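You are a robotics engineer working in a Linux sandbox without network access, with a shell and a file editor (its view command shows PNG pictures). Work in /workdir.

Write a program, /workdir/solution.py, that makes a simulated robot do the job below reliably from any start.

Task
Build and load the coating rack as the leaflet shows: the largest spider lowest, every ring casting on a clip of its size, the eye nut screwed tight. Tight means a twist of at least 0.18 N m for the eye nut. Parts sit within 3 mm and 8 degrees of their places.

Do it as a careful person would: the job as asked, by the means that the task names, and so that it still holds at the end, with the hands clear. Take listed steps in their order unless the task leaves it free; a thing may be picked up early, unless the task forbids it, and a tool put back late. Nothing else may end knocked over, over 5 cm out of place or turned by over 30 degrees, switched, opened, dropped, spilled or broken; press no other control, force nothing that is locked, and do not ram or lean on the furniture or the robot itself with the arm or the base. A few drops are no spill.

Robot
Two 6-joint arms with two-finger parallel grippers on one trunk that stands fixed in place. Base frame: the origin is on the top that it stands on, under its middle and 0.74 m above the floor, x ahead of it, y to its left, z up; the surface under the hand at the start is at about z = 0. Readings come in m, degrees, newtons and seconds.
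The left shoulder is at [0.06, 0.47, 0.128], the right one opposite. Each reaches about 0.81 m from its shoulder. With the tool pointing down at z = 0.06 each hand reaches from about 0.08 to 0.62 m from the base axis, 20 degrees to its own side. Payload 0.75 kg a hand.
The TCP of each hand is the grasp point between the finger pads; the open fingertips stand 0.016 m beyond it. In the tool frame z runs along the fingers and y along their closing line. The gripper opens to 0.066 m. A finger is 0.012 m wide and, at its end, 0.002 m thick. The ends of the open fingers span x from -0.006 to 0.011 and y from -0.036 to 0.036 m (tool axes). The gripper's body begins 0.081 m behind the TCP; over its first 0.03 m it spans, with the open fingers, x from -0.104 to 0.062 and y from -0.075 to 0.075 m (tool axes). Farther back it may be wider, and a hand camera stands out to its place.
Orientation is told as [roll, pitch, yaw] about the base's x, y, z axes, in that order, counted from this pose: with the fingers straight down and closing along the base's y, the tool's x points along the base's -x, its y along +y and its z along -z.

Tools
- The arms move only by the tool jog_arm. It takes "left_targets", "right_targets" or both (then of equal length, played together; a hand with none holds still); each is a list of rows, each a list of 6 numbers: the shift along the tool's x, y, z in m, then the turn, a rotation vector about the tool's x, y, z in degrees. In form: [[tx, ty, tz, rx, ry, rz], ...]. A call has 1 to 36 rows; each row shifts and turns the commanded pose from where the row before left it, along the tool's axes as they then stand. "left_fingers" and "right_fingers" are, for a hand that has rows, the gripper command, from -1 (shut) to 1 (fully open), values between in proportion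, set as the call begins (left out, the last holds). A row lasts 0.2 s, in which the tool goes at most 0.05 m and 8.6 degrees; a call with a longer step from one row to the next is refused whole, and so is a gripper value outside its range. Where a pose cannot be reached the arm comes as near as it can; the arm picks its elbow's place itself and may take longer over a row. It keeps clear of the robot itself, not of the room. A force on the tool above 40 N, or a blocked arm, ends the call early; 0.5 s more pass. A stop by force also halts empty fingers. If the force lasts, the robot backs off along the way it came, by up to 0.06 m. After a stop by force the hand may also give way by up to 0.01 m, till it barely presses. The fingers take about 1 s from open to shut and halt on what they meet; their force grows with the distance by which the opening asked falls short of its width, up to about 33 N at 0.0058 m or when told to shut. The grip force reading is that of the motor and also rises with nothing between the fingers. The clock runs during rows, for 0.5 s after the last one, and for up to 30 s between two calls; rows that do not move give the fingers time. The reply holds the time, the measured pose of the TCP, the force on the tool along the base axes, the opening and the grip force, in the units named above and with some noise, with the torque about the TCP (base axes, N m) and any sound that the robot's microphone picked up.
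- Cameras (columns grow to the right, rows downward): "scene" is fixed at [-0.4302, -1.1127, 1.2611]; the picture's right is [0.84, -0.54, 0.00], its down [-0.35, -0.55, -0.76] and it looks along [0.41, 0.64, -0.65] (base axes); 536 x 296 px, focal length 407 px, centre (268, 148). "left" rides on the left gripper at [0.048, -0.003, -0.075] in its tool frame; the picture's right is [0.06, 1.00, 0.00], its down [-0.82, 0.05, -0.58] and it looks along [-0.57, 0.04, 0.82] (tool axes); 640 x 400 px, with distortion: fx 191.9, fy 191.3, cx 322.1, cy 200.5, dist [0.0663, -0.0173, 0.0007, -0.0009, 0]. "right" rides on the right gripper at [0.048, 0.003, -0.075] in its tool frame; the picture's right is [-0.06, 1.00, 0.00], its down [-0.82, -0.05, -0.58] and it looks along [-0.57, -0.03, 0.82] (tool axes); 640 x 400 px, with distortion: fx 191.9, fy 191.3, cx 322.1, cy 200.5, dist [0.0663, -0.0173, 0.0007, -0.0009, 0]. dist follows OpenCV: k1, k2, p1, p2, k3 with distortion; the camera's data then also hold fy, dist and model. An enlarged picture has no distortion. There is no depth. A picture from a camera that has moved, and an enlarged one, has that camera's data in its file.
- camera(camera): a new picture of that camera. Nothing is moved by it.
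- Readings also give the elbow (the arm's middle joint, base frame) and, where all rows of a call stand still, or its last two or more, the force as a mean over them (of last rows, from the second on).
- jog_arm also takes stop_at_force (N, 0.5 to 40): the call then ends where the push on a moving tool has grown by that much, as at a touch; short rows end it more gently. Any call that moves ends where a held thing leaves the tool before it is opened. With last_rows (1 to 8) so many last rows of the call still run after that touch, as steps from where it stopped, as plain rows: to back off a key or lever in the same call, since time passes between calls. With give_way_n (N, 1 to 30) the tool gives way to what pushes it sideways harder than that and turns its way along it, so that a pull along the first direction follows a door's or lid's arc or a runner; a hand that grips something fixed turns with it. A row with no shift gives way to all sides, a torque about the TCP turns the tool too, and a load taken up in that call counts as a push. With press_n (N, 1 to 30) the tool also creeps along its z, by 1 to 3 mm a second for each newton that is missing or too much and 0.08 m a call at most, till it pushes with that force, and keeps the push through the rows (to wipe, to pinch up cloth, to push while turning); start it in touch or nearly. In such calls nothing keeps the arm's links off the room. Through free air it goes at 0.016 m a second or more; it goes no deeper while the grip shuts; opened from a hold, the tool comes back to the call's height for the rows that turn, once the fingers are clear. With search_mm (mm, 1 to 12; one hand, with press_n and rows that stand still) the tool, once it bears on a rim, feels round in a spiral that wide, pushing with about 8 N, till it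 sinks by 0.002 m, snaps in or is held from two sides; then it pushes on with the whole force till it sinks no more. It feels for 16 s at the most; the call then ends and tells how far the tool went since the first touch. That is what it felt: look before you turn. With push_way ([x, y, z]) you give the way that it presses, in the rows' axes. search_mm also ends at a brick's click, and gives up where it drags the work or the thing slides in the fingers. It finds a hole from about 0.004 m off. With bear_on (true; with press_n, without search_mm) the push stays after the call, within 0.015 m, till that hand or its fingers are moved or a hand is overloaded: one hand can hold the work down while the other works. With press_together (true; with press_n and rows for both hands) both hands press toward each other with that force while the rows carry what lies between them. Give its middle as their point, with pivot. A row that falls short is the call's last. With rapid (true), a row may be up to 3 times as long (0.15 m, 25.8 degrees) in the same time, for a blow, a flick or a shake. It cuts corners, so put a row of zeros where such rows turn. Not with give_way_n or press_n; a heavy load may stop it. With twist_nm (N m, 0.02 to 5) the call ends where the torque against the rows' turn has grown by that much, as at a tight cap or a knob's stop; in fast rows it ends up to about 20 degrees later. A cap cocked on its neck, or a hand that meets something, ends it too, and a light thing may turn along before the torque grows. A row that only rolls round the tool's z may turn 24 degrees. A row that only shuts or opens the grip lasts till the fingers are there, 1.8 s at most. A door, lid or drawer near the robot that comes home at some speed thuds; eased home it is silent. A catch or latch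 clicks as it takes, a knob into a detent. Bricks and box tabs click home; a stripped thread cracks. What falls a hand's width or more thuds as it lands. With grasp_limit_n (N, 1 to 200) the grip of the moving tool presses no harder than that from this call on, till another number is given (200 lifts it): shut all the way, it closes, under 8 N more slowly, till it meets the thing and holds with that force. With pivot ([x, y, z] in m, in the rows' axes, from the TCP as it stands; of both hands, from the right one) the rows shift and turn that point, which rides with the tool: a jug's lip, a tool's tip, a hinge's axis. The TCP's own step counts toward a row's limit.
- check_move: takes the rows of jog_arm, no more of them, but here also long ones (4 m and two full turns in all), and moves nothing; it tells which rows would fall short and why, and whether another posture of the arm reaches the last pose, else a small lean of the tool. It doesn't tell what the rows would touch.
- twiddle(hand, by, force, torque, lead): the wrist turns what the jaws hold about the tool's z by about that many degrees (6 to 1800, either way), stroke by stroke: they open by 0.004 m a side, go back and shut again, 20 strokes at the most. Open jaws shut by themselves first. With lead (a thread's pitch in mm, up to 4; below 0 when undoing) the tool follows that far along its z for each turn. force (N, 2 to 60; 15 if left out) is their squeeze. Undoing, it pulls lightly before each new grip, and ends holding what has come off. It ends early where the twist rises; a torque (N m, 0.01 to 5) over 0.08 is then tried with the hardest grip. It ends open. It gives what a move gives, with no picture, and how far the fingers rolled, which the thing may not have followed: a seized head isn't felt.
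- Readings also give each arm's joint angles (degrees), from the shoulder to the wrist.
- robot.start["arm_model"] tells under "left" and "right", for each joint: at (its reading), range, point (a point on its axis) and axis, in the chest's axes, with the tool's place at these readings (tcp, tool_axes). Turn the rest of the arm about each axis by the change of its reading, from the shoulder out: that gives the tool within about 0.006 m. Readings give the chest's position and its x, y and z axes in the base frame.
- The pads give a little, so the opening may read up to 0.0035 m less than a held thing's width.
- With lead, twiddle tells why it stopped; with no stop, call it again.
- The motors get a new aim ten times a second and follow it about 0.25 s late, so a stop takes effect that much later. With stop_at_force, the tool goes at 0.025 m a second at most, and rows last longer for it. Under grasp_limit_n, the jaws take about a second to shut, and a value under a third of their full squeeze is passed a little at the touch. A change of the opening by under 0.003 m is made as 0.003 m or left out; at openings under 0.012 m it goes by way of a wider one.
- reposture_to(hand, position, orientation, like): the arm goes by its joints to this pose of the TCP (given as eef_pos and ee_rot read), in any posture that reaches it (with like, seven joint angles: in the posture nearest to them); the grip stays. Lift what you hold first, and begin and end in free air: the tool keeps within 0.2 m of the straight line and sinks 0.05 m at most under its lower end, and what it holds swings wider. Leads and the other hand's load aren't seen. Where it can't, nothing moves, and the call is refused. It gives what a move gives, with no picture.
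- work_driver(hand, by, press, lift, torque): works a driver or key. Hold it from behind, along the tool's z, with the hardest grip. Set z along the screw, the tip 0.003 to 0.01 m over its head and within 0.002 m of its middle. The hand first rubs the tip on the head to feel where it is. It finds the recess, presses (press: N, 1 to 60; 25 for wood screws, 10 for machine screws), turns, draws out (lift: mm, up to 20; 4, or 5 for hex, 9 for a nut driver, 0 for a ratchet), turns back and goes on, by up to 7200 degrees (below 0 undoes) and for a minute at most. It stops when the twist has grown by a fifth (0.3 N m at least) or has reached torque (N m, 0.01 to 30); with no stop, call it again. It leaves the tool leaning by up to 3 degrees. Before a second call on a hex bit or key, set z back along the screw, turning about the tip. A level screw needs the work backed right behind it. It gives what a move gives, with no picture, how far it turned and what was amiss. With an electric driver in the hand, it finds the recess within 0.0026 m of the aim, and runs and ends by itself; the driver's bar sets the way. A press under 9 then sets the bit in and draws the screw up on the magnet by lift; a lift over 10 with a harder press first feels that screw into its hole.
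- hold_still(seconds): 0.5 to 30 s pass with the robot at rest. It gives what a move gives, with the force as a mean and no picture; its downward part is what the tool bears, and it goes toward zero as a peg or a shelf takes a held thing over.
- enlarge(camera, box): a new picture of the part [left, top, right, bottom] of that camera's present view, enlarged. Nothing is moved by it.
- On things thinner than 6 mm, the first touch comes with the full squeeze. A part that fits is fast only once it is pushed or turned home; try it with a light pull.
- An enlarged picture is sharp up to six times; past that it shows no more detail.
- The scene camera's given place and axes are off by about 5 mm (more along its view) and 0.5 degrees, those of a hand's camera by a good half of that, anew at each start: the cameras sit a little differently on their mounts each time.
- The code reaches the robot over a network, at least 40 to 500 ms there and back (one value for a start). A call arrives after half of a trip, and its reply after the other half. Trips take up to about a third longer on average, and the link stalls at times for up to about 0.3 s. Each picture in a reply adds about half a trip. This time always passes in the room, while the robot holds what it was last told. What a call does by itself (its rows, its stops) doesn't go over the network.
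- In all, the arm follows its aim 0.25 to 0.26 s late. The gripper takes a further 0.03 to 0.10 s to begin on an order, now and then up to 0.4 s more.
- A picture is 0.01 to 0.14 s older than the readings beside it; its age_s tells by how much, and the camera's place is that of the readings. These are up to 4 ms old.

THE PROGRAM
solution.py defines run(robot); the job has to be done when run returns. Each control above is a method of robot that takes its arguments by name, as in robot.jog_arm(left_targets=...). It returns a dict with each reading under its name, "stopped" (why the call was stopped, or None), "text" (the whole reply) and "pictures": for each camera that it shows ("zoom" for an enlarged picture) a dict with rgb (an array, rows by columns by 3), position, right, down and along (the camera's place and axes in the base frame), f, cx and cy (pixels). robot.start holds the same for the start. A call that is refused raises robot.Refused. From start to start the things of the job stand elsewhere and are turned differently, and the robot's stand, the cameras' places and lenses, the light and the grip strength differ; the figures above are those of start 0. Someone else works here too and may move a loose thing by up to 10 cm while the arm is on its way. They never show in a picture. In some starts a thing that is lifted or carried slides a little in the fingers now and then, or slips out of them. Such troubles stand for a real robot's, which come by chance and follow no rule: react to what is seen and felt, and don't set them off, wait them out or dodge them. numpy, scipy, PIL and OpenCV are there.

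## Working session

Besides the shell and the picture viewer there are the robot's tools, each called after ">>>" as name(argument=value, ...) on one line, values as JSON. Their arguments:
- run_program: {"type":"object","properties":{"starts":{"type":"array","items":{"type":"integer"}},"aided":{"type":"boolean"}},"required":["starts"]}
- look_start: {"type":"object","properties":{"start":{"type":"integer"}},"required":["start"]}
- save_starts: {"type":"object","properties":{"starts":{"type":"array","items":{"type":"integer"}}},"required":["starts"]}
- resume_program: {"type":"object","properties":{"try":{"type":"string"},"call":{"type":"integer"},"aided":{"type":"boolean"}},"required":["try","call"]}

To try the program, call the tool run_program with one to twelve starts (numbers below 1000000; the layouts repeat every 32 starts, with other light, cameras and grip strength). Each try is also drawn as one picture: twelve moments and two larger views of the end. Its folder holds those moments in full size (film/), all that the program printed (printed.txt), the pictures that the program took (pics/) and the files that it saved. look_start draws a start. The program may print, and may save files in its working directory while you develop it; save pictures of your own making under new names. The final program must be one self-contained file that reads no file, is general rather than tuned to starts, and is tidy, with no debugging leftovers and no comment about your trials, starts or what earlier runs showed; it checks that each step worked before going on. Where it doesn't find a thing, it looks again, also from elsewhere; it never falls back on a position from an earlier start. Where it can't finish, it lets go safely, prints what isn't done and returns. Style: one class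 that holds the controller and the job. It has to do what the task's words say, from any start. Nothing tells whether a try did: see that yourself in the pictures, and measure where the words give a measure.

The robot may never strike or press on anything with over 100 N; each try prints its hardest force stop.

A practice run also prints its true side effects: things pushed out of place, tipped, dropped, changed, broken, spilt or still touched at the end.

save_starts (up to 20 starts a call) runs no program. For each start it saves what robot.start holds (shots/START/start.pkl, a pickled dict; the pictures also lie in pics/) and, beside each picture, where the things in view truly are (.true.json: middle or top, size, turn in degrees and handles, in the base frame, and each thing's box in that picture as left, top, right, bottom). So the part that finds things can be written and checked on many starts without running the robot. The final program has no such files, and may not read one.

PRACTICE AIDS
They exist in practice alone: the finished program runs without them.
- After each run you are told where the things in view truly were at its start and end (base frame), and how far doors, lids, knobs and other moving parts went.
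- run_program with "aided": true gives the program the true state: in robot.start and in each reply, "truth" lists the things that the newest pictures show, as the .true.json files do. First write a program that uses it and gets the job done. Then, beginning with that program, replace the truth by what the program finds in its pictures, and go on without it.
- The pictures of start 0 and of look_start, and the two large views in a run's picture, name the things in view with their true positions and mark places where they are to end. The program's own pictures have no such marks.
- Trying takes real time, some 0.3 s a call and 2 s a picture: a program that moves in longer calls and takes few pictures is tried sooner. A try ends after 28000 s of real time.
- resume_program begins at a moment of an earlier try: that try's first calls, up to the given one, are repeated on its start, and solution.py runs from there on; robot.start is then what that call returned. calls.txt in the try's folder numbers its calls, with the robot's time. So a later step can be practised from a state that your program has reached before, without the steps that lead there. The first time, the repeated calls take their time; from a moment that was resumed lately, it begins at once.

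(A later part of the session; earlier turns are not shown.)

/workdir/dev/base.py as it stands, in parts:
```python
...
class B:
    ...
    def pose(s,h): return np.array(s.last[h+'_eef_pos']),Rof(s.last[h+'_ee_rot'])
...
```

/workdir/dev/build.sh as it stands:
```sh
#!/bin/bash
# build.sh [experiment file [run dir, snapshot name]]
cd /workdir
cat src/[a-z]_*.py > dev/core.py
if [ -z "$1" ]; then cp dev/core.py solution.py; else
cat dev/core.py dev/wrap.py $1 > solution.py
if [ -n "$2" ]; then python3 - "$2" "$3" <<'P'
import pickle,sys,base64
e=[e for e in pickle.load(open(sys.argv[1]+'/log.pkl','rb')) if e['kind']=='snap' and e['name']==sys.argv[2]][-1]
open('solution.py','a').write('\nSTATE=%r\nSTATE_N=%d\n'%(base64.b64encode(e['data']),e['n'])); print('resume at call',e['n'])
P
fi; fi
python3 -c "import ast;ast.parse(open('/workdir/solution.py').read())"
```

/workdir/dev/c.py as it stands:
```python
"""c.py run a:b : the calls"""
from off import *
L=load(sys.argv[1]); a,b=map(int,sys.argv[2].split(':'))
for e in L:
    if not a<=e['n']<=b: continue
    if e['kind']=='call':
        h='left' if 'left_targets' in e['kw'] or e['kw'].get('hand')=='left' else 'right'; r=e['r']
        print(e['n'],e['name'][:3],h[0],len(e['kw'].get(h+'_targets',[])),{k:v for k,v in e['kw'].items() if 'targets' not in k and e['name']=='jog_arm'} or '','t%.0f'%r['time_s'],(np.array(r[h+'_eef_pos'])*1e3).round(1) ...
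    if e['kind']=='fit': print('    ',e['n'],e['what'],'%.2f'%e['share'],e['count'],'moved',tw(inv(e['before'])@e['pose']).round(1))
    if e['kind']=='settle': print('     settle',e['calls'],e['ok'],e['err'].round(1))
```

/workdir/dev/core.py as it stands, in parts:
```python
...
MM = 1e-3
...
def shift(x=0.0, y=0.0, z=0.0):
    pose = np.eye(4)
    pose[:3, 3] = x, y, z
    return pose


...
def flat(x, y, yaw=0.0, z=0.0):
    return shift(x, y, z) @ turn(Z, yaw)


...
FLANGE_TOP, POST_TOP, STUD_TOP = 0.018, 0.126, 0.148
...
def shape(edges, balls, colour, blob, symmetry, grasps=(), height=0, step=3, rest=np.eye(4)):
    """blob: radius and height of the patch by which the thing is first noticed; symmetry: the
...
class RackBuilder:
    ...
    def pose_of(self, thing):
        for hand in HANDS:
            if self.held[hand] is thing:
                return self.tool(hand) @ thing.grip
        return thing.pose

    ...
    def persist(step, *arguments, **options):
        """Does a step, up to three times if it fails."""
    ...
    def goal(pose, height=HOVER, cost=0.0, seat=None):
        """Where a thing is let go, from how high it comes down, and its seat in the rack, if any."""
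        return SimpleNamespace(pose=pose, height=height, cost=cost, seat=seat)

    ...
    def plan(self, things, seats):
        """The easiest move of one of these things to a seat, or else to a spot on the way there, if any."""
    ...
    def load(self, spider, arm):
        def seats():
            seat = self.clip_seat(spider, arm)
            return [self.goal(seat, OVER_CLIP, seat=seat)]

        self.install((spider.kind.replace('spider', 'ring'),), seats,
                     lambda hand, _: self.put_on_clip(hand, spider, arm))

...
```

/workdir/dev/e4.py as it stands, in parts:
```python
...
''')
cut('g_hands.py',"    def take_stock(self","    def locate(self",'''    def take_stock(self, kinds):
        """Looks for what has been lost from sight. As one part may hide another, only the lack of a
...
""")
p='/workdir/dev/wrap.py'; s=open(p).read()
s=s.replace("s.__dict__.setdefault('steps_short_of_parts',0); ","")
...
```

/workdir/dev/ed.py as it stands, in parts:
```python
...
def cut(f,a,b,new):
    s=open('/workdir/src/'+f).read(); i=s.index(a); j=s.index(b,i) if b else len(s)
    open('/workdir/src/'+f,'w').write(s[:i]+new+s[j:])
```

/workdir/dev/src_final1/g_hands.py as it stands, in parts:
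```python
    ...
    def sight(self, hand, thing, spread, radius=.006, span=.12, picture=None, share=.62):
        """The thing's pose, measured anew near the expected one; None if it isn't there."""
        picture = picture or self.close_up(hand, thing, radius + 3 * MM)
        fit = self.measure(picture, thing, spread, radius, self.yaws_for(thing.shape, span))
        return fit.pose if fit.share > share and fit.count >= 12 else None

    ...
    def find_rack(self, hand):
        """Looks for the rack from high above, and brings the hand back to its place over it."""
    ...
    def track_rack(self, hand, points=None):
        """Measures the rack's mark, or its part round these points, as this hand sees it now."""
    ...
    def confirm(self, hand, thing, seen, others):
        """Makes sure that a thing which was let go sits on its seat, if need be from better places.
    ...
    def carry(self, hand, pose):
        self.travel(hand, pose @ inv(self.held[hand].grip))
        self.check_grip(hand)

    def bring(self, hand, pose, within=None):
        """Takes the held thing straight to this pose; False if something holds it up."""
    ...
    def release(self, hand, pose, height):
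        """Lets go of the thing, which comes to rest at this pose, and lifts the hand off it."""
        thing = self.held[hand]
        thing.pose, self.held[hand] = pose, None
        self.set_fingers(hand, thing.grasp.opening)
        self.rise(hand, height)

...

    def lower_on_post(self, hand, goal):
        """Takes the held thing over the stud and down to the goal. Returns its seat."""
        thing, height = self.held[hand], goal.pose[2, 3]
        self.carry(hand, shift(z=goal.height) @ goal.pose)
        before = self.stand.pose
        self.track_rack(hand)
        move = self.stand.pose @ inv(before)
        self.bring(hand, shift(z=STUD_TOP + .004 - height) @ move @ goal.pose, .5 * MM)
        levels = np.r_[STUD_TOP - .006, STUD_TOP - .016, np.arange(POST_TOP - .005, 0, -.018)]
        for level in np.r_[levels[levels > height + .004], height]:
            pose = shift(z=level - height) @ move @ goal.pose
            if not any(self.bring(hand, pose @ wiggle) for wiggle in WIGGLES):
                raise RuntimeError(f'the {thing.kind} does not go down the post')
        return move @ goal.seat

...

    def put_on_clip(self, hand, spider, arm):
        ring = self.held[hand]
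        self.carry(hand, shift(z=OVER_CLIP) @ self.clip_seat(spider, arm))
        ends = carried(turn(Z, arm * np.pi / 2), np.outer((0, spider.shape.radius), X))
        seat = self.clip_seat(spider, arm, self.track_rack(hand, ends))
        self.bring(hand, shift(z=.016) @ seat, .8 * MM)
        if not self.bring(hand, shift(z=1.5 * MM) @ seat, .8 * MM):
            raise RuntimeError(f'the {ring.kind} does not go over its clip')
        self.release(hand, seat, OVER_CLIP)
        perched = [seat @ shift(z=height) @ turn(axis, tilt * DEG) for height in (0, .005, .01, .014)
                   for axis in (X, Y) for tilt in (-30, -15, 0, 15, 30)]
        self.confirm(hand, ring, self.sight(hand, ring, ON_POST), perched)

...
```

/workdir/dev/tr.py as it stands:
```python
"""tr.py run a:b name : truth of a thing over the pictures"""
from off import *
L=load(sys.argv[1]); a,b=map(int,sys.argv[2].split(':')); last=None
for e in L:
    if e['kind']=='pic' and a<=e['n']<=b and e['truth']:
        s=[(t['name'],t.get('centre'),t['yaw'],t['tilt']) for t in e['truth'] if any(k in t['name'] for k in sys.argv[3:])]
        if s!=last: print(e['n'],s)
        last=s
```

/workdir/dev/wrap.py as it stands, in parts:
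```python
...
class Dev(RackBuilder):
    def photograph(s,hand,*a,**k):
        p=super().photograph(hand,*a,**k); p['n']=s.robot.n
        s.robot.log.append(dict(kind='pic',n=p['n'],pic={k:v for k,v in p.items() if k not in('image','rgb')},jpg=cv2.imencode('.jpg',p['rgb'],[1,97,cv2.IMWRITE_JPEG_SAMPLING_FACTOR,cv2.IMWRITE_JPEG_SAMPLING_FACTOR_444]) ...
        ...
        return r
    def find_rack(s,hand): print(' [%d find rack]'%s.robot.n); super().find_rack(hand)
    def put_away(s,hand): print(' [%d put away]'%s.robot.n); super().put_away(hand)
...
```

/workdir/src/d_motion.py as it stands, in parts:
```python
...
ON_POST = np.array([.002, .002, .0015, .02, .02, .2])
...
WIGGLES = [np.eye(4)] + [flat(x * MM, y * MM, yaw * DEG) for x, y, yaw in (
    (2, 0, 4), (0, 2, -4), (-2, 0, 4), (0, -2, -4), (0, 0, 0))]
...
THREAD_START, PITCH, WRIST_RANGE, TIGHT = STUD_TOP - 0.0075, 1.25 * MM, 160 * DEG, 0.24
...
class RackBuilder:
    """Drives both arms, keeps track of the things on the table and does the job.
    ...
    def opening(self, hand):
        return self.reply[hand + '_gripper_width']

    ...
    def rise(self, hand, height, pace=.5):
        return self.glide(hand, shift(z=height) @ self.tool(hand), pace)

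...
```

View /workdir/view/a.png

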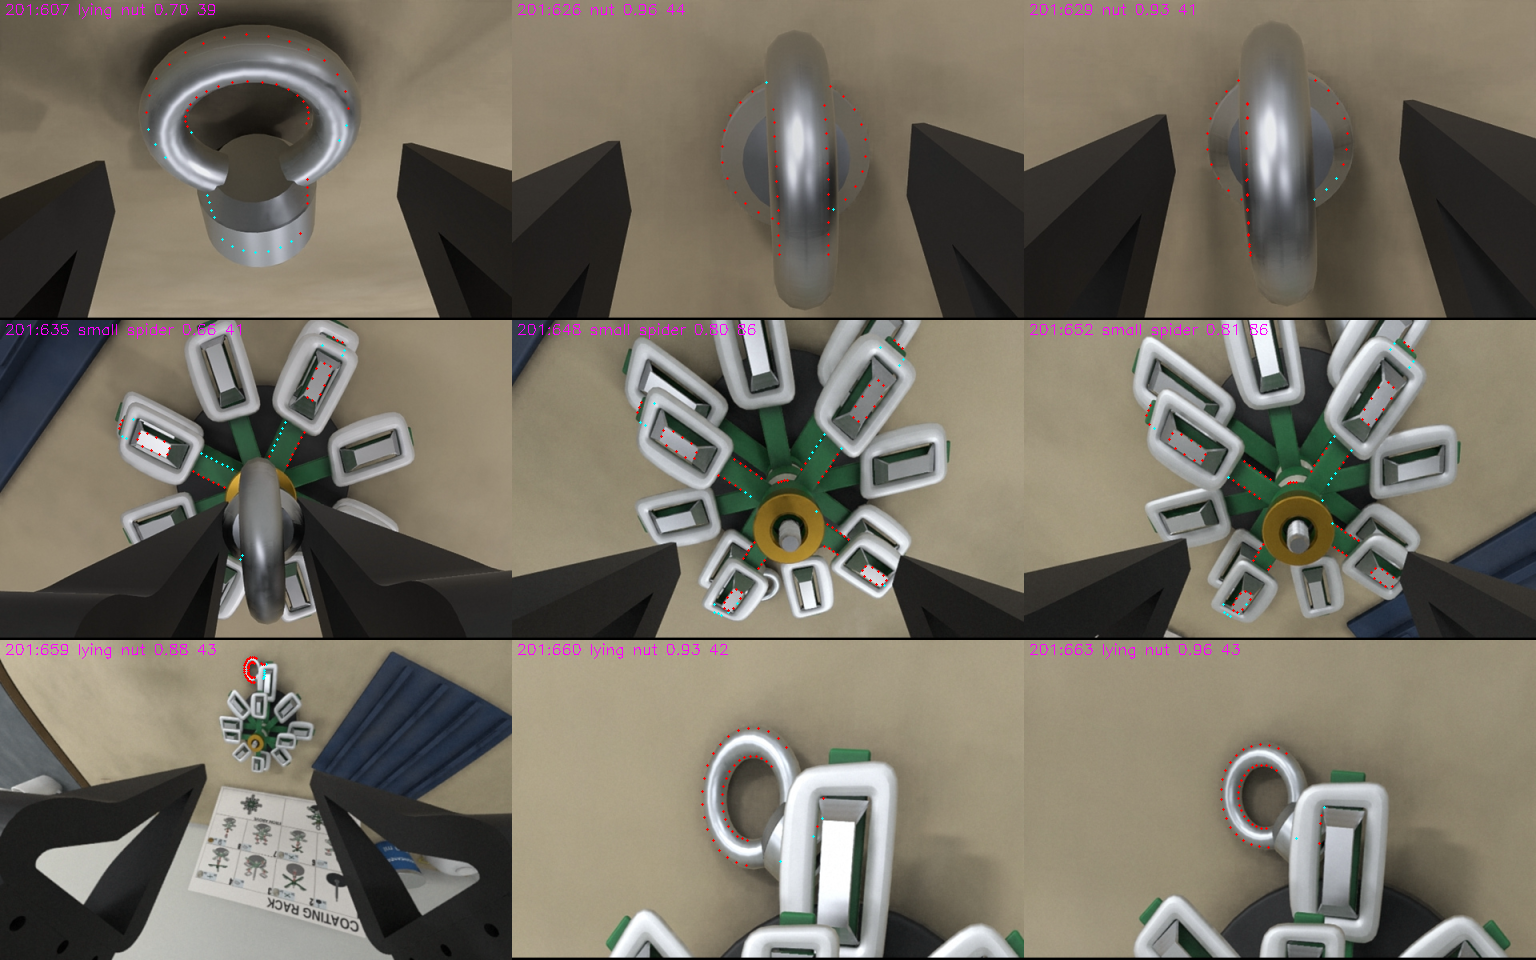

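```bash
cd /workdir/dev; sed -n 60,160p ../src/f_plan.py; cat > nutput.py <<'EOF'
"""nutput.py PREFIX..: how the nut went onto the stud"""
from off import *
for pre in sys.argv[1:]:
  for run in sorted(glob.glob(f'/workdir/runs/{pre}*')):
    L=pickle.load(open(run+'/log.pkl','rb'))
    for pl in [e for e in L if e['kind']=='note' and e['what']=='plan' and e['thing']=='nut' and e['goal'].seat is not None]:
        h=pl['hand']; C=[e for e in L if e['kind']=='call' and e['n']>pl['n']]
        i=[k for k,e in enumerate(C) if h+'_fingers' in e['kw']]
        if len(i)<3: continue
        rel=i[2]; S=[e for e in L if e['kind']=='settle' and pl['n']<e['n']<C[rel]['n']][-1]
        F=[e for e in L if e['kind']=='fit' and pl['n']<e['n']<C[rel]['n']][-1]
        k=[j for j,e in enumerate(C) if e['n']<=S['n']][-1]
        p=lambda j:np.array(C[j]['r'][h+'_eef_pos'])*1e3
        print(run.split('start')[-1],h[0],'y%.2f'%pl['goal'].pose[1,3],'tilt %.0f'%pl['tilt'],'fit %.2f %d'%(F['share'],F['count']),'n',rel-1-k,'down',(p(k+1)-p(k)).round(1),'end %.1f'%(p(rel-1)-p(k))[2],'Fz',C[rel-1]['r'][h+'_wrist_force'][2],'open',(p(rel)-p(rel-1)).round(1))
EOF
python nutput.py 046 050 055
```

```text
        return grasps

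    def free_spots(self, shape, balls, number):
        """Random places on the bare table, away from the rack, where such a thing could be set down."""
        spots = []
        for _ in range(30 * number):
            pose = flat(*self.random.uniform((.16, -.5, -np.pi), (.41, .5, np.pi))) @ shape.rest
            load = moved_balls(shape.balls, pose)
            if (apart(pose, self.stand.pose) > .14 + shape.radius / 2
                    and all(apart(pose, shift(*base)) > .12 + shape.radius for base in SHOULDER.values())
                    and np.min(cdist(load[:, :3], balls[:, :3]) - balls[:, 3] - load[:, 3:]) > .025):
                spots.append(self.goal(pose))
            if len(spots) == number:
                break
        return spots

    def on_the_way(self, thing, seats, balls, number):
        """Free spots as goals, each with the cost of going on from there to one of the seats."""
        puts = self.cheapest(self.ways_to(thing, seats, self.all_grasps(thing), balls), 10)
        spots = self.free_spots(thing.shape, balls, number)
        for spot in spots:
            onward = self.ways_to(thing, [spot], puts, balls)
            spot.cost = RELAY_COST + (onward[0].cost if onward else 30 + 10 * abs(spot.pose[1, 3]))
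        return spots

    def covered(self, ring):
        """Whether another loose ring lies over this one."""
        own = moved_balls(ring.shape.balls, ring.pose)
        for other in self.loose(RINGS):
            balls = moved_balls(other.shape.balls, other.pose)
            under, over = np.nonzero(cdist(own[:, :2], balls[:, :2]) < own[0, 3] + balls[0, 3] - 2 * MM)
            if other is not ring and np.sum(balls[over, 2] - own[under, 2]) > 0:
                return True
        return False

    def ways_to_pick(self, thing, balls):
        if thing.kind in RINGS and self.covered(thing):
            return []
        return self.ways_to(thing, [self.goal(thing.pose)], self.all_grasps(thing), balls)

    def plan(self, things, seats):
        """The easiest move of one of these things to a seat, or else to a spot on the way there, if any."""
        things = [thing for thing in things if thing.kind not in STOOD_UP] or things[:1]
        if things[0].kind in STOOD_UP:
            upright, balls = self.new_thing(STOOD_UP[things[0].kind], None), self.obstacles(things[0])
            seats = [self.goal(spot.pose @ NEARLY_UPRIGHT, cost=spot.cost)
                     for spot in self.on_the_way(upright, seats, balls, 150)]
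        direct, picks = [], []
        for thing in things:
            balls = self.obstacles(thing)
            own = self.ways_to_pick(thing, balls)
            picks, direct = picks + own, direct + self.ways_to(thing, seats, self.cheapest(own, 100), balls)
        best = min(direct, key=lambda way: way.cost, default=None)
        if picks and (best is None or best.cost > RELAY_COST + min(seat.cost for seat in seats) + 1):
            thing = min(picks, key=lambda way: way.cost).thing
            balls, own = self.obstacles(thing), [way for way in picks if way.thing is thing]
            spots = self.on_the_way(thing, seats, balls, 150)
            best = min(direct + self.ways_to(thing, spots, self.cheapest(own, 10), balls),
                       key=lambda way: way.cost, default=None)
        return best

    def obstacles_later(self, thing):
        return np.vstack([self.obstacles(thing), moved_balls(RACK_ROOM, self.stand.pose)])

    def way_aside(self, things):
        """A move of the first of these things that a hand can take to a free spot, if any."""
        for thing in things:
            picks, later = self.ways_to_pick(thing, self.obstacles(thing)), self.obstacles_later(thing)
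            spots = self.on_the_way(thing, self.post_seats(thing.kind, POST_TOP), later, 150) if picks else []
            for way in self.ways_to(thing, spots, self.cheapest(picks, 10), later):
                return way
        return None

    def next_move(self, kinds, seats):
        """First out of the way goes what the growing rack would hem in, then comes a thing of these
        kinds (one that is perched high before the others), and failing that a neighbour that blocks it."""
        def gap(other):
            return min(apart(other.pose, thing.pose) for thing in things) - other.shape.radius

        things, others = self.loose(kinds), self.loose(set(PARTS) - set(kinds))
        perched = [thing for thing in things if thing.pose[2, 3] > RING_ON_TRAY + 3 * MM]
        hemmed_in = [other for other in others if apart(other.pose, self.stand.pose) < .22 and not self.ways_to(
            other, [self.goal(other.pose)], self.all_grasps(other), self.obstacles_later(other))]
        return (self.way_aside(hemmed_in) or perched and self.plan(perched, seats) or self.plan(things, seats)
                or self.way_aside(sorted((other for other in others if gap(other) < .05), key=gap)))

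    def post_seats(self, kind, height):
        """Where a part may be let go on the post: at its seat, or a short slide above it."""
        turns = np.arange(12) * 30 * DEG
        if kind in SPIDERS:
            turns = (np.arange(4) * 90 + SIZES[kind.split()[0]][2]) * DEG
        slides = [slide for slide in (.001, .012, .025, .04) if height + slide < POST_TOP - .005] or [.001]
        seats = [self.stand.pose @ flat(0, 0, yaw, height) for yaw in turns]
        return [self.goal(shift(z=slide) @ seat, ENTRY - height - slide, 20 * slide, seat)
                for seat in seats for slide in slides]

    @staticmethod
    def clip_seat(spider, arm, pose=None):
        """The place of the ring on this arm, with the spider at its own or at the given pose."""
        reach = SIZES[spider.kind.split()[0]][1] * MM
        return (spider.pose if pose is None else pose) @ turn(Z, arm * np.pi / 2) @ shift(reach, 0, RING_ON_ARM)
47 r y0.01 tilt 18 fit 0.55 32 n 1 down [  0.   -0.8 -13.1] end -13.1 Fz -1.9 open [-0.1 -0.4 -0.1]
48 l y0.16 tilt 0 fit 0.84 78 n 1 down [ 0.4 -0.4 -9.8] end -9.8 Fz 0.7 open [ 0.3  0.  -0.4]
49 l y0.15 tilt 9 fit 0.74 73 n 1 down [  0.5   0.1 -10.2] end -10.2 Fz 1.1 open [-0.5  0.8 -1.3]
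50 r y0.06 tilt 18 fit 0.62 56 n 1 down [ -0.1   0.4 -11. ] end -11.0 Fz -0.5 open [ 0.3 -0.2  0.2]
51 l y0.16 tilt 9 fit 0.78 76 n 1 down [  0.    0.4 -10.7] end -10.7 Fz 0.8 open [ 0.6 -0.1 -0.7]
52 r y0.01 tilt 18 fit 0.62 36 n 1 down [  0.4   0.1 -13. ] end -13.0 Fz 2.3 open [-0.3 -0.3 -0.3]
53 l y0.17 tilt 9 fit 0.80 67 n 1 down [  0.7   0.  -10.9] end -10.9 Fz 0.6 open [ 0.1  0.3 -0.4]
54 r y0.01 tilt 9 fit 0.88 68 n 1 down [ 1.1 -0.8 -9.7] end -9.7 Fz 0.3 open [-1.   0.4 -0.2]
55 r y0.06 tilt 27 fit 0.76 45 n 1 down [ 0.4 -0.2 -7. ] end -7.0 Fz 0.8 open [ 0.4 -0.2 -1.4]
56 r y-0.04 tilt 9 fit 0.68 46 n 1 down [ -1.3   1.4 -10.5] end -10.5 Fz 2.1 open [-0.4 -0.9 -1.6]
57 r y0.06 tilt 27 fit 0.73 40 n 1 down [-0.2  0.  -6.9] end -6.9 Fz -0.3 open [ 0.1 -0.3 -1.7]
58 r y0.06 tilt 27 fit 0.72 41 n 1 down [ -1.2  -0.2 -10.5] end -10.5 Fz 1.5 open [-0.2 -1.  -0.6]
59 r y-0.14 tilt 9 fit 0.74 71 n 1 down [  1.5   0.5 -10.7] end -10.7 Fz 0.8 open [ 0.2 -0.3 -0.3]
60 r y-0.04 tilt 9 fit 0.83 48 n 1 down [ -0.6   0.5 -10.9] end -10.9 Fz 0.9 open [ 0.5 -0.4 -0.4]
61 r y0.06 tilt 27 fit 0.72 42 n 1 down [ 0.8 -0.2 -6.7] end -6.7 Fz 1.4 open [ 0.1  0.  -2.1]
62 l y0.16 tilt 9 fit 0.82 67 n 1 down [  0.2   0.3 -10.5] end -10.5 Fz 0.0 open [-0.6 -0.6 -0.4]
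63 l y0.16 tilt 9 fit 0.73 68 n 1 down [ -0.2   1.3 -10. ] end -10.0 Fz 6.1 open [ 0.7 -0.6 -2.1]
64 l y0.16 tilt 9 fit 0.83 67 n 1 down [  0.1   0.  -10. ] end -10.0 Fz 0.5 open [-0.1  0.1 -0.4]
65 r y0.06 tilt 27 fit 0.72 39 n 1 down [  0.1  -0.2 -10.2] end -10.2 Fz 0.2 open [ 0.2 -0.5 -2. ]
66 r y-0.04 tilt 9 fit 0.79 55 n 1 down [  0.9  -1.3 -13.1] end -13.1 Fz 1.4 open [-0.3 -0.2 -0.9]
67 r y0.06 tilt 27 fit 0.79 46 n 1 down [ -1.6   0.2 -10. ] end -10.0 Fz 1.5 open [ 1.8 -0.6 -1.3]
68 r y-0.14 tilt 9 fit 0.72 68 n 1 down [ -0.6   0.1 -11.7] end -11.7 Fz 4.2 open [0. 0. 0.]
200 l y0.16 tilt 0 fit 0.80 75 n 1 down [  0.6   0.  -11.6] end -11.6 Fz 0.4 open [-0.5  0.6 -1.6]
201 r y0.06 tilt 18 fit 0.66 41 n 1 down [-1.8 -0.2 -6.1] end -6.1 Fz 2.3 open [0.  0.  0.1]
202 l y0.05 tilt 9 fit 0.75 67 n 1 down [-0.6  0.5 -9.7] end -9.7 Fz 0.7 open [ 0.2  0.2 -0.5]
203 r y0.01 tilt 9 fit 0.77 66 n 1 down [-0.1 -0.1 -8.6] end -8.6 Fz 0.6 open [ 0.9 -0.1 -0.1]
204 l y0.16 tilt 0 fit 0.85 81 n 1 down [  0.3   0.4 -10.2] end -10.2 Fz -0.4 open [-0.1  0.8 -0.9]
205 r y-0.14 tilt 9 fit 0.72 71 n 2 down [ 0.8 -0.9 -6.7] end -10.1 Fz -0.1 open [-3.   1.8 -0.3]
206 r y-0.04 tilt 9 fit 0.75 51 n 1 down [ -0.4  -0.3 -10.2] end -10.2 Fz 1.1 open [-0.1  0.5 -1.5]
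207 r y0.01 tilt 18 fit 0.78 47 n 1 down [ -0.2   1.3 -13.5] end -13.5 Fz 2.4 open [-0.6  0.2 -0.3]
208 l y0.16 tilt 9 fit 0.82 80 n 1 down [ -1.2  -0.1 -10.4] end -10.4 Fz 0.6 open [-0.2  0.  -0.4]
209 l y0.15 tilt 9 fit 0.82 73 n 1 down [ -0.3   0.  -11.1] end -11.1 Fz 0.7 open [ 0.   0.  -0.3]
210 r y0.06 tilt 27 fit 0.72 41 n 1 down [ -0.6   1.  -10. ] end -10.0 Fz 4.3 open [ 0.   0.  -0.9]
211 l y0.16 tilt 9 fit 0.79 64 n 1 down [  1.    0.3 -11.8] end -11.8 Fz 0.9 open [-1.2 -0.4 -1.1]
```

```bash
cd /workdir/dev; python - <<'EOF'
from ed import *
cut('g_hands.py','    def lower_on_post(','    def put_on_clip(','''    def over_post(self, hand, goal):
        """Takes the held thing over the stud. Returns how the rack is seen to have moved since the plan."""
        self.carry(hand, shift(z=goal.height) @ goal.pose)
        before = self.stand.pose
        self.track_rack(hand)
        return self.stand.pose @ inv(before)

    def put_on_post(self, hand, goal):
        thing, height, move = self.held[hand], goal.pose[2, 3], self.over_post(hand, goal)
        self.bring(hand, shift(z=STUD_TOP + .004 - height) @ move @ goal.pose, .5 * MM)
        levels = np.r_[STUD_TOP - .006, STUD_TOP - .016, np.arange(POST_TOP - .005, 0, -.018)]
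        for level in np.r_[levels[levels > height + .004], height]:
            pose = shift(z=level - height) @ move @ goal.pose
            if not any(self.bring(hand, pose @ wiggle) for wiggle in WIGGLES):
                raise RuntimeError(f'the {thing.kind} does not go down the post')
        self.release(hand, move @ goal.seat, goal.height)
        stuck = [shift(z=height) @ thing.pose for height in np.arange(0, POST_TOP + .005 - thing.pose[2, 3], .004)]
        self.confirm(hand, thing, self.sight(hand, thing, ON_POST, 0), stuck)

    def put_on_stud(self, hand, goal):
        """Presses the nut onto the stud, here and there, and lets go only if it sinks to the thread."""
        nut, seat = self.held[hand], self.over_post(hand, goal) @ goal.seat
        for wiggle in WIGGLES:
            self.bring(hand, shift(z=STUD_TOP + .004 - THREAD_START) @ seat @ wiggle, .5 * MM)
            self.bring(hand, shift(z=-3 * MM) @ seat @ wiggle)
            if self.pose_of(nut)[2, 3] < THREAD_START + 3 * MM:
                self.rise(hand, 0)
                self.release(hand, seat, nut.shape.height)
                return
        raise RuntimeError('the eye nut does not go onto its stud')

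''')
EOF
cat > peck.py <<'EOF'
def experiment(b):
    """the nut onto the stud with wrong aims: how deep it sinks"""
    def probe(hand, goal):
        nut, seat = b.held[hand], b.over_post(hand, goal) @ goal.seat
        print('\n', hand)
        for x, y in [(0, 0), (1.5, 0), (-1.5, 0), (0, 1.5), (0, -1.5), (3, 0), (-3, 0), (0, 3), (0, -3), (4.5, 0), (-4.5, 0), (0, 4.5), (0, -4.5), (0, 0)]:
            w = flat(x * MM, y * MM)
            b.bring(hand, shift(z=STUD_TOP + .004 - THREAD_START) @ seat @ w, .5 * MM)
            b.bring(hand, shift(z=-3 * MM) @ seat @ w)
            print((x, y), (inv(seat) @ b.pose_of(nut))[:3, 3] / MM, b.reply[hand + '_wrist_force'], b.opening(hand))
        b.bring(hand, shift(z=STUD_TOP + .008 - THREAD_START) @ seat)
        RackBuilder.put_on_stud(b, hand, goal)
    b.put_on_stud = probe
    b.snap = lambda name: None
    b.persist(b.fasten)
EOF
./build.sh /workdir/dev/peck.py /workdir/runs/055_start201 19
```

```text
resume at call 703
```

```bash
cd /workdir/dev; sed -i "s/and e\['name'\]==sys.argv\[2\]\]\[-1\]/and e['name']==sys.argv[2].rstrip('+')][-sys.argv[2].endswith('+')]/" build.sh; grep -n rstrip build.sh; ./build.sh /workdir/dev/peck.py /workdir/runs/055_start201 19
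```

```text
9:e=[e for e in pickle.load(open(sys.argv[1]+'/log.pkl','rb')) if e['kind']=='snap' and e['name']==sys.argv[2].rstrip('+')][-sys.argv[2].endswith('+')]
resume at call 601
```

>>> resume_program(try="055_start201", call=601, aided=true)

```text
start 201: the program ran to its end; ended at 1866 s after 275 calls; force stops 0; side effects: none; picture: runs/056_start201/film.png
truly, at the start (base frame, m): spacer middle [0.487, -0.295, 0.008], turned -115.0 degrees; large spider middle [0.285, -0.175, 0.01], turned -45.0 degrees; large ring casting middle [0.303, 0.463, 0.023], turned -18.0 degrees; large ring casting middle [0.282, 0.401, 0.023], turned -18.0 degrees; large ring casting middle [0.262, 0.338, 0.023], turned -18.0 degrees; large ring casting middle [0.241, 0.275, 0.023], turned -18.0 degrees; spacer middle [0.395, -0.333, 0.008], turned -90.0 degrees; medium spider middle [0.245, -0.368, 0.01], turned -42.0 degrees; medium ring casting middle [0.377, 0.439, 0.023], turned -18.0 degrees; medium ring casting middle [0.356, 0.376, 0.023], turned -18.0 degrees; medium ring casting middle [0.336, 0.314, 0.023], turned -18.0 degrees; medium ring casting middle [0.315, 0.251, 0.023], turned -18.0 degrees; spacer middle [0.366, -0.526, 0.008], turned 66.0 degrees; small spider middle [0.445, -0.155, 0.01], turned -45.0 degrees; small ring casting middle [0.441, 0.418, 0.023], turned -18.0 degrees; small ring casting middle [0.421, 0.355, 0.023], turned -18.0 degrees
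truly, at the end (base frame, m): spacer middle [0.319, 0.056, 0.098], turned -35.0 degrees; large spider middle [0.319, 0.057, 0.044], turned -99.0 degrees; large ring casting middle [0.394, 0.046, 0.039], turned -10.0 degrees; large ring casting middle [0.33, 0.131, 0.039], turned 80.0 degrees; large ring casting middle [0.245, 0.067, 0.039], turned 171.0 degrees; large ring casting middle [0.309, -0.018, 0.039], turned -100.0 degrees; spacer middle [0.318, 0.056, 0.062], turned -26.0 degrees; medium spider middle [0.319, 0.057, 0.08], turned 124.0 degrees; medium ring casting middle [0.268, 0.02, 0.075], turned -146.0 degrees; medium ring casting middle [0.356, 0.006, 0.075], turned -56.0 degrees; medium ring casting middle [0.369, 0.093, 0.075], turned 34.0 degrees; medium ring casting middle [0.282, 0.107, 0.075], turned 124.0 degrees; spacer middle [0.318, 0.056, 0.026], turned 143.0 degrees; small spider middle [0.319, 0.057, 0.116], turned -12.0 degrees; small ring casting middle [0.369, 0.048, 0.111], turned -13.0 degrees; small ring casting middle [0.31, 0.008, 0.111], turned -103.0 degrees
LN> N 
 right
(0, 0) [-0.9  0.5 -1.1] [2.2, 6.0, -0.8] 0.0205
(1.5, 0) [1.1 0.  4.8] [-0.3, 1.6, 7.6] 0.0205
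(-1.5, 0) [-1.2 -0.  -3.2] [2.8, 7.7, -0.5] 0.0205
(0, 1.5) [0.1 2.3 5. ] [2.3, 4.4, 4.0] 0.0205
(0, -1.5) [-1.1  0.2 -3.3] [2.3, 6.5, 0.3] 0.0205
(3, 0) [ 2.6 -0.1  5.3] [2.3, 5.1, 4.7] 0.0205
(-3, 0) [-2.  -0.3  4.4] [0.5, 3.2, 4.2] 0.0205
(0, 3) [0. 1. 1.] [2.3, 4.4, 0.2] 0.0205
(0, -3) [-1.1 -0.4  4.1] [2.0, 3.5, 2.9] 0.0205
(4.5, 0) [3.2 0.1 5.3] [0.7, 3.8, 4.1] 0.0205
(-4.5, 0) [-4.8 -0.1  5.4] [1.1, 4.1, 2.1] 0.0205
(0, 4.5) [-0.7  5.   5.2] [1.4, 3.7, 3.2] 0.0205
(0, -4.5) [ 0.4 -5.2  5.1] [1.8, 5.0, 3.7] 0.0205
(0, 0) [-0.6  0.6 -3. ] [2.8, 6.3, -0.9] 0.0205
||||||25 27 30 27 34 39 40 34 base 0.04
cpu 22 calls 876
```

```bash
cd /workdir/dev; python tr.py 056_start201 600:900 "large spider" | cut -c1-100; python - <<'EOF'
from ed import *
cut('g_hands.py','    def put_on_stud(','    def put_on_clip(','''    def press_nut(self, hand, pose):
        """Presses the held nut down toward this pose, and returns the height that it gets to."""
        self.bring(hand, shift(z=-4 * MM) @ pose)
        return self.pose_of(self.held[hand])[2, 3]

    def put_on_stud(self, hand, goal):
        """Feels the stud's end with the nut's rim, and lets go only when the nut has sunk well below that."""
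        nut, seat = self.held[hand], self.over_post(hand, goal) @ goal.seat
        above, aside = shift(z=STUD_TOP + .004 - THREAD_START), shift(y=5 * MM)
        self.bring(hand, above @ seat @ aside, MM)
        stud_end = self.press_nut(hand, shift(z=4 * MM) @ seat @ aside)
        self.bring(hand, above @ seat @ aside)
        self.bring(hand, above @ seat, .5 * MM)
        if not any(self.press_nut(hand, seat @ wiggle) < stud_end - 5 * MM for wiggle in 2 * WIGGLES):
            raise RuntimeError('the eye nut does not go onto its stud')
        self.rise(hand, 0)
        self.release(hand, seat, nut.shape.height)

''')
EOF
python - <<'EOF'
s=open('/workdir/dev/wrap.py').read()
s=s.replace("    def find_rack(s,hand)","    def press_nut(s,hand,pose):\n        z=super().press_nut(hand,pose); print('<%.1f %.0fN>'%((z-THREAD_START)/MM,s.reply[hand+'_wrist_force'][2]),end=''); return z\n    def find_rack(s,hand)")
open('/workdir/dev/wrap.py','w').write(s)
EOF
cat > peck2.py <<'EOF'
def experiment(b):
    """the nut onto the stud with wrong aims, without letting go"""
    def probe(hand, goal):
        release, over = b.release, b.over_post
        b.release = lambda *a: None
        for x, y in [(0, 0), (2, 0), (-2, 0), (0, 2), (0, -2), (2.5, 2.5), (-2.5, 2.5), (2.5, -2.5), (-2.5, -2.5), (0, 0)]:
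            b.over_post = lambda h, g: over(h, g) @ goal.seat @ flat(x * MM, y * MM) @ inv(goal.seat)
            print('\n', (x, y), end=' ')
            try: Dev.put_on_stud(b, hand, goal)
            except RuntimeError as e: print(e, end='')
            b.rise(hand, .02); b.photograph(hand)
            print([(t['centre'][:2], t['yaw']) for t in b.robot.truth if 'large spider' in t['name']], end='')
        b.release, b.over_post = release, over
        Dev.put_on_stud(b, hand, goal)
    b.put_on_stud = probe
    b.snap = lambda name: None
    b.persist(b.fasten)
EOF
./build.sh /workdir/dev/peck2.py /workdir/runs/055_start201 19
```

```text
605 [('large spider', [0.31, 0.06, 0.044], -90.0, 0)]
706 [('large spider', [0.309, 0.059, 0.044], -90.0, 0)]
745 [('large spider', [0.31, 0.058, 0.044], -91.0, 0)]
766 [('large spider', [0.312, 0.058, 0.044], -92.0, 0)]
785 [('large spider', [0.313, 0.058, 0.044], -93.0, 0)]
804 [('large spider', [0.314, 0.057, 0.044], -93.0, 0)]
837 [('large spider', [0.315, 0.057, 0.044], -93.0, 0)]
resume at call 601
```

>>> resume_program(try="055_start201", call=601, aided=true)

```text
start 201: the program ran to its end; ended at 2075 s after 389 calls; force stops 0; side effects: none; picture: runs/057_start201/film.png
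truly, at the start (base frame, m): spacer middle [0.487, -0.295, 0.008], turned -115.0 degrees; large spider middle [0.285, -0.175, 0.01], turned -45.0 degrees; large ring casting middle [0.303, 0.463, 0.023], turned -18.0 degrees; large ring casting middle [0.282, 0.401, 0.023], turned -18.0 degrees; large ring casting middle [0.262, 0.338, 0.023], turned -18.0 degrees; large ring casting middle [0.241, 0.275, 0.023], turned -18.0 degrees; spacer middle [0.395, -0.333, 0.008], turned -90.0 degrees; medium spider middle [0.245, -0.368, 0.01], turned -42.0 degrees; medium ring casting middle [0.377, 0.439, 0.023], turned -18.0 degrees; medium ring casting middle [0.356, 0.376, 0.023], turned -18.0 degrees; medium ring casting middle [0.336, 0.314, 0.023], turned -18.0 degrees; medium ring casting middle [0.315, 0.251, 0.023], turned -18.0 degrees; spacer middle [0.366, -0.526, 0.008], turned 66.0 degrees; small spider middle [0.445, -0.155, 0.01], turned -45.0 degrees; small ring casting middle [0.441, 0.418, 0.023], turned -18.0 degrees; small ring casting middle [0.421, 0.355, 0.023], turned -18.0 degrees
truly, at the end (base frame, m): spacer middle [0.318, 0.06, 0.098], turned -35.0 degrees; large spider middle [0.318, 0.061, 0.044], turned -100.0 degrees; large ring casting middle [0.393, 0.049, 0.039], turned -11.0 degrees; large ring casting middle [0.33, 0.134, 0.039], turned 79.0 degrees; large ring casting middle [0.245, 0.072, 0.039], turned 170.0 degrees; large ring casting middle [0.307, -0.014, 0.039], turned -101.0 degrees; spacer middle [0.318, 0.06, 0.062], turned -27.0 degrees; medium spider middle [0.318, 0.061, 0.08], turned 124.0 degrees; medium ring casting middle [0.267, 0.025, 0.075], turned -147.0 degrees; medium ring casting middle [0.354, 0.01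, 0.075], turned -57.0 degrees; medium ring casting middle [0.369, 0.096, 0.075], turned 33.0 degrees; medium ring casting middle [0.282, 0.111, 0.075], turned 123.0 degrees; spacer middle [0.318, 0.06, 0.026], turned 142.0 degrees; small spider middle [0.318, 0.061, 0.116], turned -12.0 degrees; small ring casting middle [0.368, 0.052, 0.111], turned -13.0 degrees; small ring casting middle [0.309, 0.012, 0.111], turned -103.0 degrees
LN> N 
 (0, 0) <6.6 6N><2.6 1N><1.2 1N>[([0.31, 0.06], -90.0)]
 (2, 0) <6.4 3N><5.8 8N><5.9 4N><5.9 6N><6.1 2N><-0.6 0N>[([0.31, 0.06], -90.0)]
 (-2, 0) <6.9 4N><-0.6 1N>[([0.31, 0.06], -90.0)]
 (0, 2) <6.8 3N><1.1 1N>[([0.31, 0.06], -90.0)]
 (0, -2) <6.7 3N><-0.7 1N>[([0.31, 0.06], -90.0)]
 (2.5, 2.5) <6.5 4N><6.2 5N><6.4 4N><6.0 6N><3.0 4N><-0.4 0N>[([0.31, 0.059], -90.0)]
 (-2.5, 2.5) <6.8 2N><7.2 5N><7.1 3N><7.1 7N><7.3 5N><7.2 6N><7.0 6N><7.0 9N><6.8 4N><7.0 5N><7.0 5N><7.2 6N><6.9 3N>the eye nut does not go onto its stud[([0.31, 0.059], -90.0)]
 (2.5, -2.5) <6.4 3N><6.5 5N><6.2 5N><0.8 1N>[([0.31, 0.059], -90.0)]
 (-2.5, -2.5) <7.6 4N><7.6 6N><7.4 6N><7.3 7N><7.6 4N><7.6 7N><7.4 5N><7.4 8N><7.3 4N><7.2 8N><7.6 5N><7.8 6N><7.6 4N>the eye nut does not go onto its stud[([0.31, 0.059], -90.0)]
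 (0, 0) <7.1 3N><0.3 2N>[([0.31, 0.059], -90.0)]<7.1 5N><0.2 2N>||||||20 25 32 25 33 33 36 12 base 0.04
cpu 22 calls 990
```

```bash
cd /workdir/dev; python tr.py 057_start201 600:1000 "large spider" | cut -c1-100 | tail -7; python c.py 057_start201 905:990 | grep -v "^   " | awk '{print}' | sed -e 's/jog l//; s/rep l/R/; s/ w 0.00/ w/' | cut -c1-135 | sed -n '1,18p;44,90p'
```

```text
605 [('large spider', [0.31, 0.06, 0.044], -90.0, 0)]
737 [('large spider', [0.31, 0.059, 0.044], -90.0, 0)]
862 [('large spider', [0.314, 0.06, 0.044], -95.0, 0)]
882 [('large spider', [0.316, 0.06, 0.044], -96.0, 0)]
901 [('large spider', [0.317, 0.06, 0.044], -96.0, 0)]
920 [('large spider', [0.317, 0.06, 0.044], -97.0, 0)]
906 R 0  t1920 [317.5  57.5 179.9] [-1.2, -0.5, -39.1] F [-1.2, 0.6, 0.3] T [0.0, 0.03, -0.01] w 0.0659 0.1 
907  2 {'left_fingers': -1.0} t1922 [316.2  56.2 178.2] [-1.3, -0.4, -39.2] F [0.6, -0.7, 4.5] T [0.03, 0.1, -0.02] w42 33.5 
908  5  t1924 [316.2  56.2 178.2] [-1.4, -0.9, -39.2] F [1.8, -4.9, 3.2] T [0.21, 0.14, 0.0] w42 32.5 
909  5  t1926 [315.7  55.8 178.2] [-1.3, -1.7, -59.1] F [1.8, -5.0, -2.6] T [0.01, -0.01, 0.05] w42 32.9 
910  5  t1928 [315.   55.7 178. ] [-0.8, -2.1, -79.2] F [0.4, -3.0, -3.4] T [-0.04, 0.02, 0.07] w42 32.9 
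911  5  t1930 [314.4  55.7 177.8] [0.0, -2.2, -99.1] F [0.4, -2.8, -1.8] T [-0.13, -0.04, 0.02] w42 32.8 
912  5  t1932 [313.7  55.9 177.7] [0.6, -2.1, -119.3] F [-0.5, -2.8, 1.8] T [0.08, 0.08, 0.06] w42 33.2 
913  5  t1934 [313.2  56.3 177.6] [1.2, -1.8, -139.2] F [0.4, -1.9, 1.4] T [0.0, 0.1, 0.05] w42 32.8 
914  5  t1936 [312.9  56.8 177.6] [1.6, -1.3, -159.2] F [-1.6, -0.7, -0.7] T [0.0, 0.12, 0.1] w42 32.9 
915  5  t1938 [312.9  57.6 177.7] [1.8, -0.8, -179.1] F [-1.5, -0.6, -0.7] T [0.01, 0.18, 0.04] w4 33.3 
916  5  t1940 [312.9  58.1 177.4] [1.9, -0.1, 160.9] F [-1.5, 1.3, -5.2] T [-0.13, 0.01, 0.04] w4 33.2 
917  5  t1942 [313.3  58.6 177.3] [1.6, 0.5, 142.1] F [-1.1, -0.9, -1.1] T [0.16, 0.11, 0.01] w4 33.6 
918  3  t1943 [313.3  58.6 177.3] [1.6, 0.5, 142.1] F [-1.8, -0.7, -2.2] T [0.11, 0.07, 0.02] w4 32.4 
919  2 {'left_fingers': 1.0} t1945 [318.3  59.7 179.3] [1.6, 1.1, 142.1] F [1.6, -2.6, 0.2] T [0.07, 0.02, 0.01] w 0.0659 0.1 
921  5  t1948 [318.5  58.2 179.2] [1.6, 0.8, 142.0] F [-2.4, 3.1, -1.4] T [0.0, -0.07, -0.03] w 0.0659 0.0 
922  19  t1953 [318.7  58.9 182.1] [0.7, -1.4, -128.4] F [-1.1, 1.9, 0.0] T [0.03, 0.08, -0.03] w 0.0659 0.1 
923  20  t1958 [318.6  58.  181.3] [-1.4, -0.9, -38.2] F [-0.3, -0.2, 0.0] T [-0.06, -0.01, -0.02] w 0.0659 0.0 
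925 R 0  t1960 [317.9  57.7 179.4] [-1.6, -0.5, -38.2] F [-1.1, 1.0, 0.7] T [-0.08, -0.04, -0.01] w 0.0659 0.1 
951  3  t2006 [314.4  58.1 177.2] [1.5, 0.7, 142.0] F [-2.4, 1.3, -4.7] T [-0.11, -0.03, 0.02] w42 33.6 
952  2 {'left_fingers': 1.0} t2008 [318.8  60.7 177.2] [1.5, 0.8, 142.0] F [1.2, -0.4, 0.4] T [0.07, 0.05, 0.0] w 0.0659 0.1 
954  5  t2010 [319.2  59.  178.3] [1.4, 0.5, 141.9] F [-2.1, 3.7, -1.0] T [-0.07, -0.06, 0.03] w 0.0659 0.0 
955  20  t2015 [319.4  59.  179.9] [0.6, -1.4, -127.9] F [-1.2, 1.0, -0.9] T [-0.03, -0.04, 0.04] w 0.0659 0.1 
956  19  t2020 [319.4  58.3 180.5] [-1.4, -0.8, -37.8] F [-0.2, 1.1, -1.3] T [-0.08, -0.03, -0.04] w 0.0659 0.0 
958 R 0  t2022 [318.6  57.5 177.2] [-1.4, -0.3, -37.9] F [-0.9, 2.3, -0.1] T [-0.07, -0.03, 0.01] w 0.0659 0.0 
959 R 0  t2023 [317.6  56.8 179.9] [-1.5, -0.7, -38.0] F [1.7, -2.8, 0.2] T [0.05, 0.01, 0.02] w 0.0659 0.0 
960 R 0  t2024 [318.7  57.1 180.1] [-1.5, -0.8, -37.9] F [0.4, 1.2, -1.1] T [-0.01, 0.0, -0.01] w 0.0659 0.0 
961 R 0  t2025 [318.5  57.7 178.4] [-1.3, -0.5, -37.9] F [0.2, -0.4, 0.9] T [0.0, -0.02, -0.02] w 0.0659 0.1 
962  2 {'left_fingers': -1.0} t2027 [316.7  56.4 176.1] [-1.4, -0.1, -38.2] F [-0.5, 0.0, 1.9] T [-0.14, -0.09, -0.05] w4 33.1 
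963  5  t2029 [316.8  56.4 176.3] [-1.7, -1.0, -38.2] F [1.8, -4.9, 3.0] T [0.23, 0.2, -0.04] w4 33.3 
964  4  t2031 [316.6  56.3 176.3] [-1.6, -1.2, -45.7] F [2.8, -6.4, 0.1] T [0.23, 0.16, 0.03] w38 32.7 
965  4  t2033 [316.4  56.2 176.3] [-1.5, -1.4, -53.7] F [1.8, -5.8, -2.0] T [0.17, 0.11, 0.06] w38 33.1 
966  4  t2035 [316.2  56.1 176.3] [-1.3, -1.7, -61.7] F [2.1, -5.8, 0.0] T [0.14, 0.11, 0.04] w38 33.3 
967  4  t2036 [316.1  55.9 176.2] [-1.1, -1.8, -69.9] F [1.2, -4.2, -1.6] T [0.09, 0.06, 0.06] w38 32.6 
968  4  t2038 [315.9  55.9 176.2] [-0.8, -2.1, -77.9] F [1.7, -5.3, -1.8] T [0.12, 0.02, 0.07] w38 33.0 
969  4  t2040 [315.6  55.8 176.2] [-0.5, -2.2, -85.7] F [0.4, -4.1, -2.9] T [-0.24, 0.1, 0.02] w38 32.7 
970  4  t2042 [315.2  56.  176.2] [-0.2, -2.2, -93.8] F [0.2, -2.5, -3.4] T [-0.16, 0.07, 0.04] w38 32.8 
971  4  t2043 [315.   56.1 176.1] [0.1, -2.2, -101.7] F [1.0, -5.1, -1.5] T [-0.04, 0.1, 0.04] w38 33.2 
972  4  t2045 [314.7  56.1 176.1] [0.4, -2.1, -109.8] F [-0.7, -2.7, -3.5] T [-0.21, 0.04, 0.06] w38 32.9 
973  4  t2047 [314.5  56.1 176. ] [0.6, -2.1, -117.8] F [0.3, -1.6, -1.3] T [-0.15, 0.04, 0.06] w38 32.9 
974  4  t2048 [314.4  56.2 175.9] [0.8, -2.0, -125.9] F [-1.2, -2.1, -0.6] T [-0.12, 0.16, 0.04] w38 33.0 
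975  4  t2050 [314.2  56.4 175.9] [1.1, -1.8, -133.8] F [-1.2, -2.9, 1.3] T [-0.03, 0.14, 0.07] w38 33.3 
976  4  t2052 [314.1  56.5 175.9] [1.3, -1.7, -141.6] F [0.1, -1.8, 0.6] T [-0.01, 0.18, 0.08] w38 32.8 
977  4  t2054 [314.   56.6 175.7] [1.4, -1.5, -149.4] F [-0.9, -3.1, -1.3] T [-0.05, 0.2, 0.1] w38 33.2 
978  4  t2056 [313.9  56.8 175.7] [1.6, -1.3, -157.4] F [-1.0, -1.7, 0.3] T [-0.02, 0.22, 0.12] w38 32.8 
979  4  t2057 [313.9  57.  175.7] [1.7, -1.1, -165.1] F [-0.4, -1.2, -0.9] T [0.02, 0.19, 0.17] w38 32.8 
980  3  t2059 [313.9  57.  175.6] [1.8, -1.0, -166.9] F [-1.3, -1.6, 3.8] T [0.1, 0.24, 0.21] w38 32.5 
981  3  t2060 [313.9  57.1 175.6] [1.9, -0.9, -168.7] F [-0.8, -1.9, 4.4] T [0.15, 0.2, 0.19] w38 33.0 
982  3  t2062 [313.8  57.4 175.9] [2.2, -0.8, -170.7] F [-2.0, -1.1, 1.8] T [0.03, 0.04, 0.2] w38 32.5 
983  3  t2063 [313.8  57.4 175.9] [2.2, -0.7, -172.5] F [-3.4, 1.0, -0.3] T [-0.07, 0.21, 0.25] w38 32.5 
984  3  t2065 [313.8  57.5 175.9] [2.2, -0.6, -174.4] F [-3.7, 1.3, 0.5] T [-0.06, 0.19, 0.32] w38 32.5 
985  3  t2066 [313.8  57.5 175.9] [2.2, -0.5, -176.0] F [-3.4, 2.9, 2.8] T [-0.05, 0.23, 0.25] w38 32.7 
986  3  t2068 [313.9  57.5 175.9] [2.2, -0.5, -178.0] F [-2.6, 2.3, 4.2] T [0.0, 0.25, 0.33] w38 32.7 
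987  3  t2070 [314.5  57.4 175.7] [2.3, -0.3, -179.8] F [-2.5, 0.1, 6.3] T [0.08, 0.26, 0.33] w4 32.8 
988  3  t2071 [314.9  57.2 175.6] [2.4, -0.1, 178.4] F [-1.7, 0.3, 9.0] T [0.11, 0.31, 0.36] w4 33.1 
989  3  t2073 [314.8  58.4 175.6] [1.9, -0.3, 177.0] F [-3.2, 1.2, -6.8] T [-0.12, -0.08, 0.12] w38 33.5 
990  2 {'left_fingers': 1.0} t2075 [319.7  60.7 178.7] [1.8, 0.1, 176.4] F [0.3, 1.4, 0.1] T [0.02, 0.03, 0.0] w 0.0659 0.2 
```

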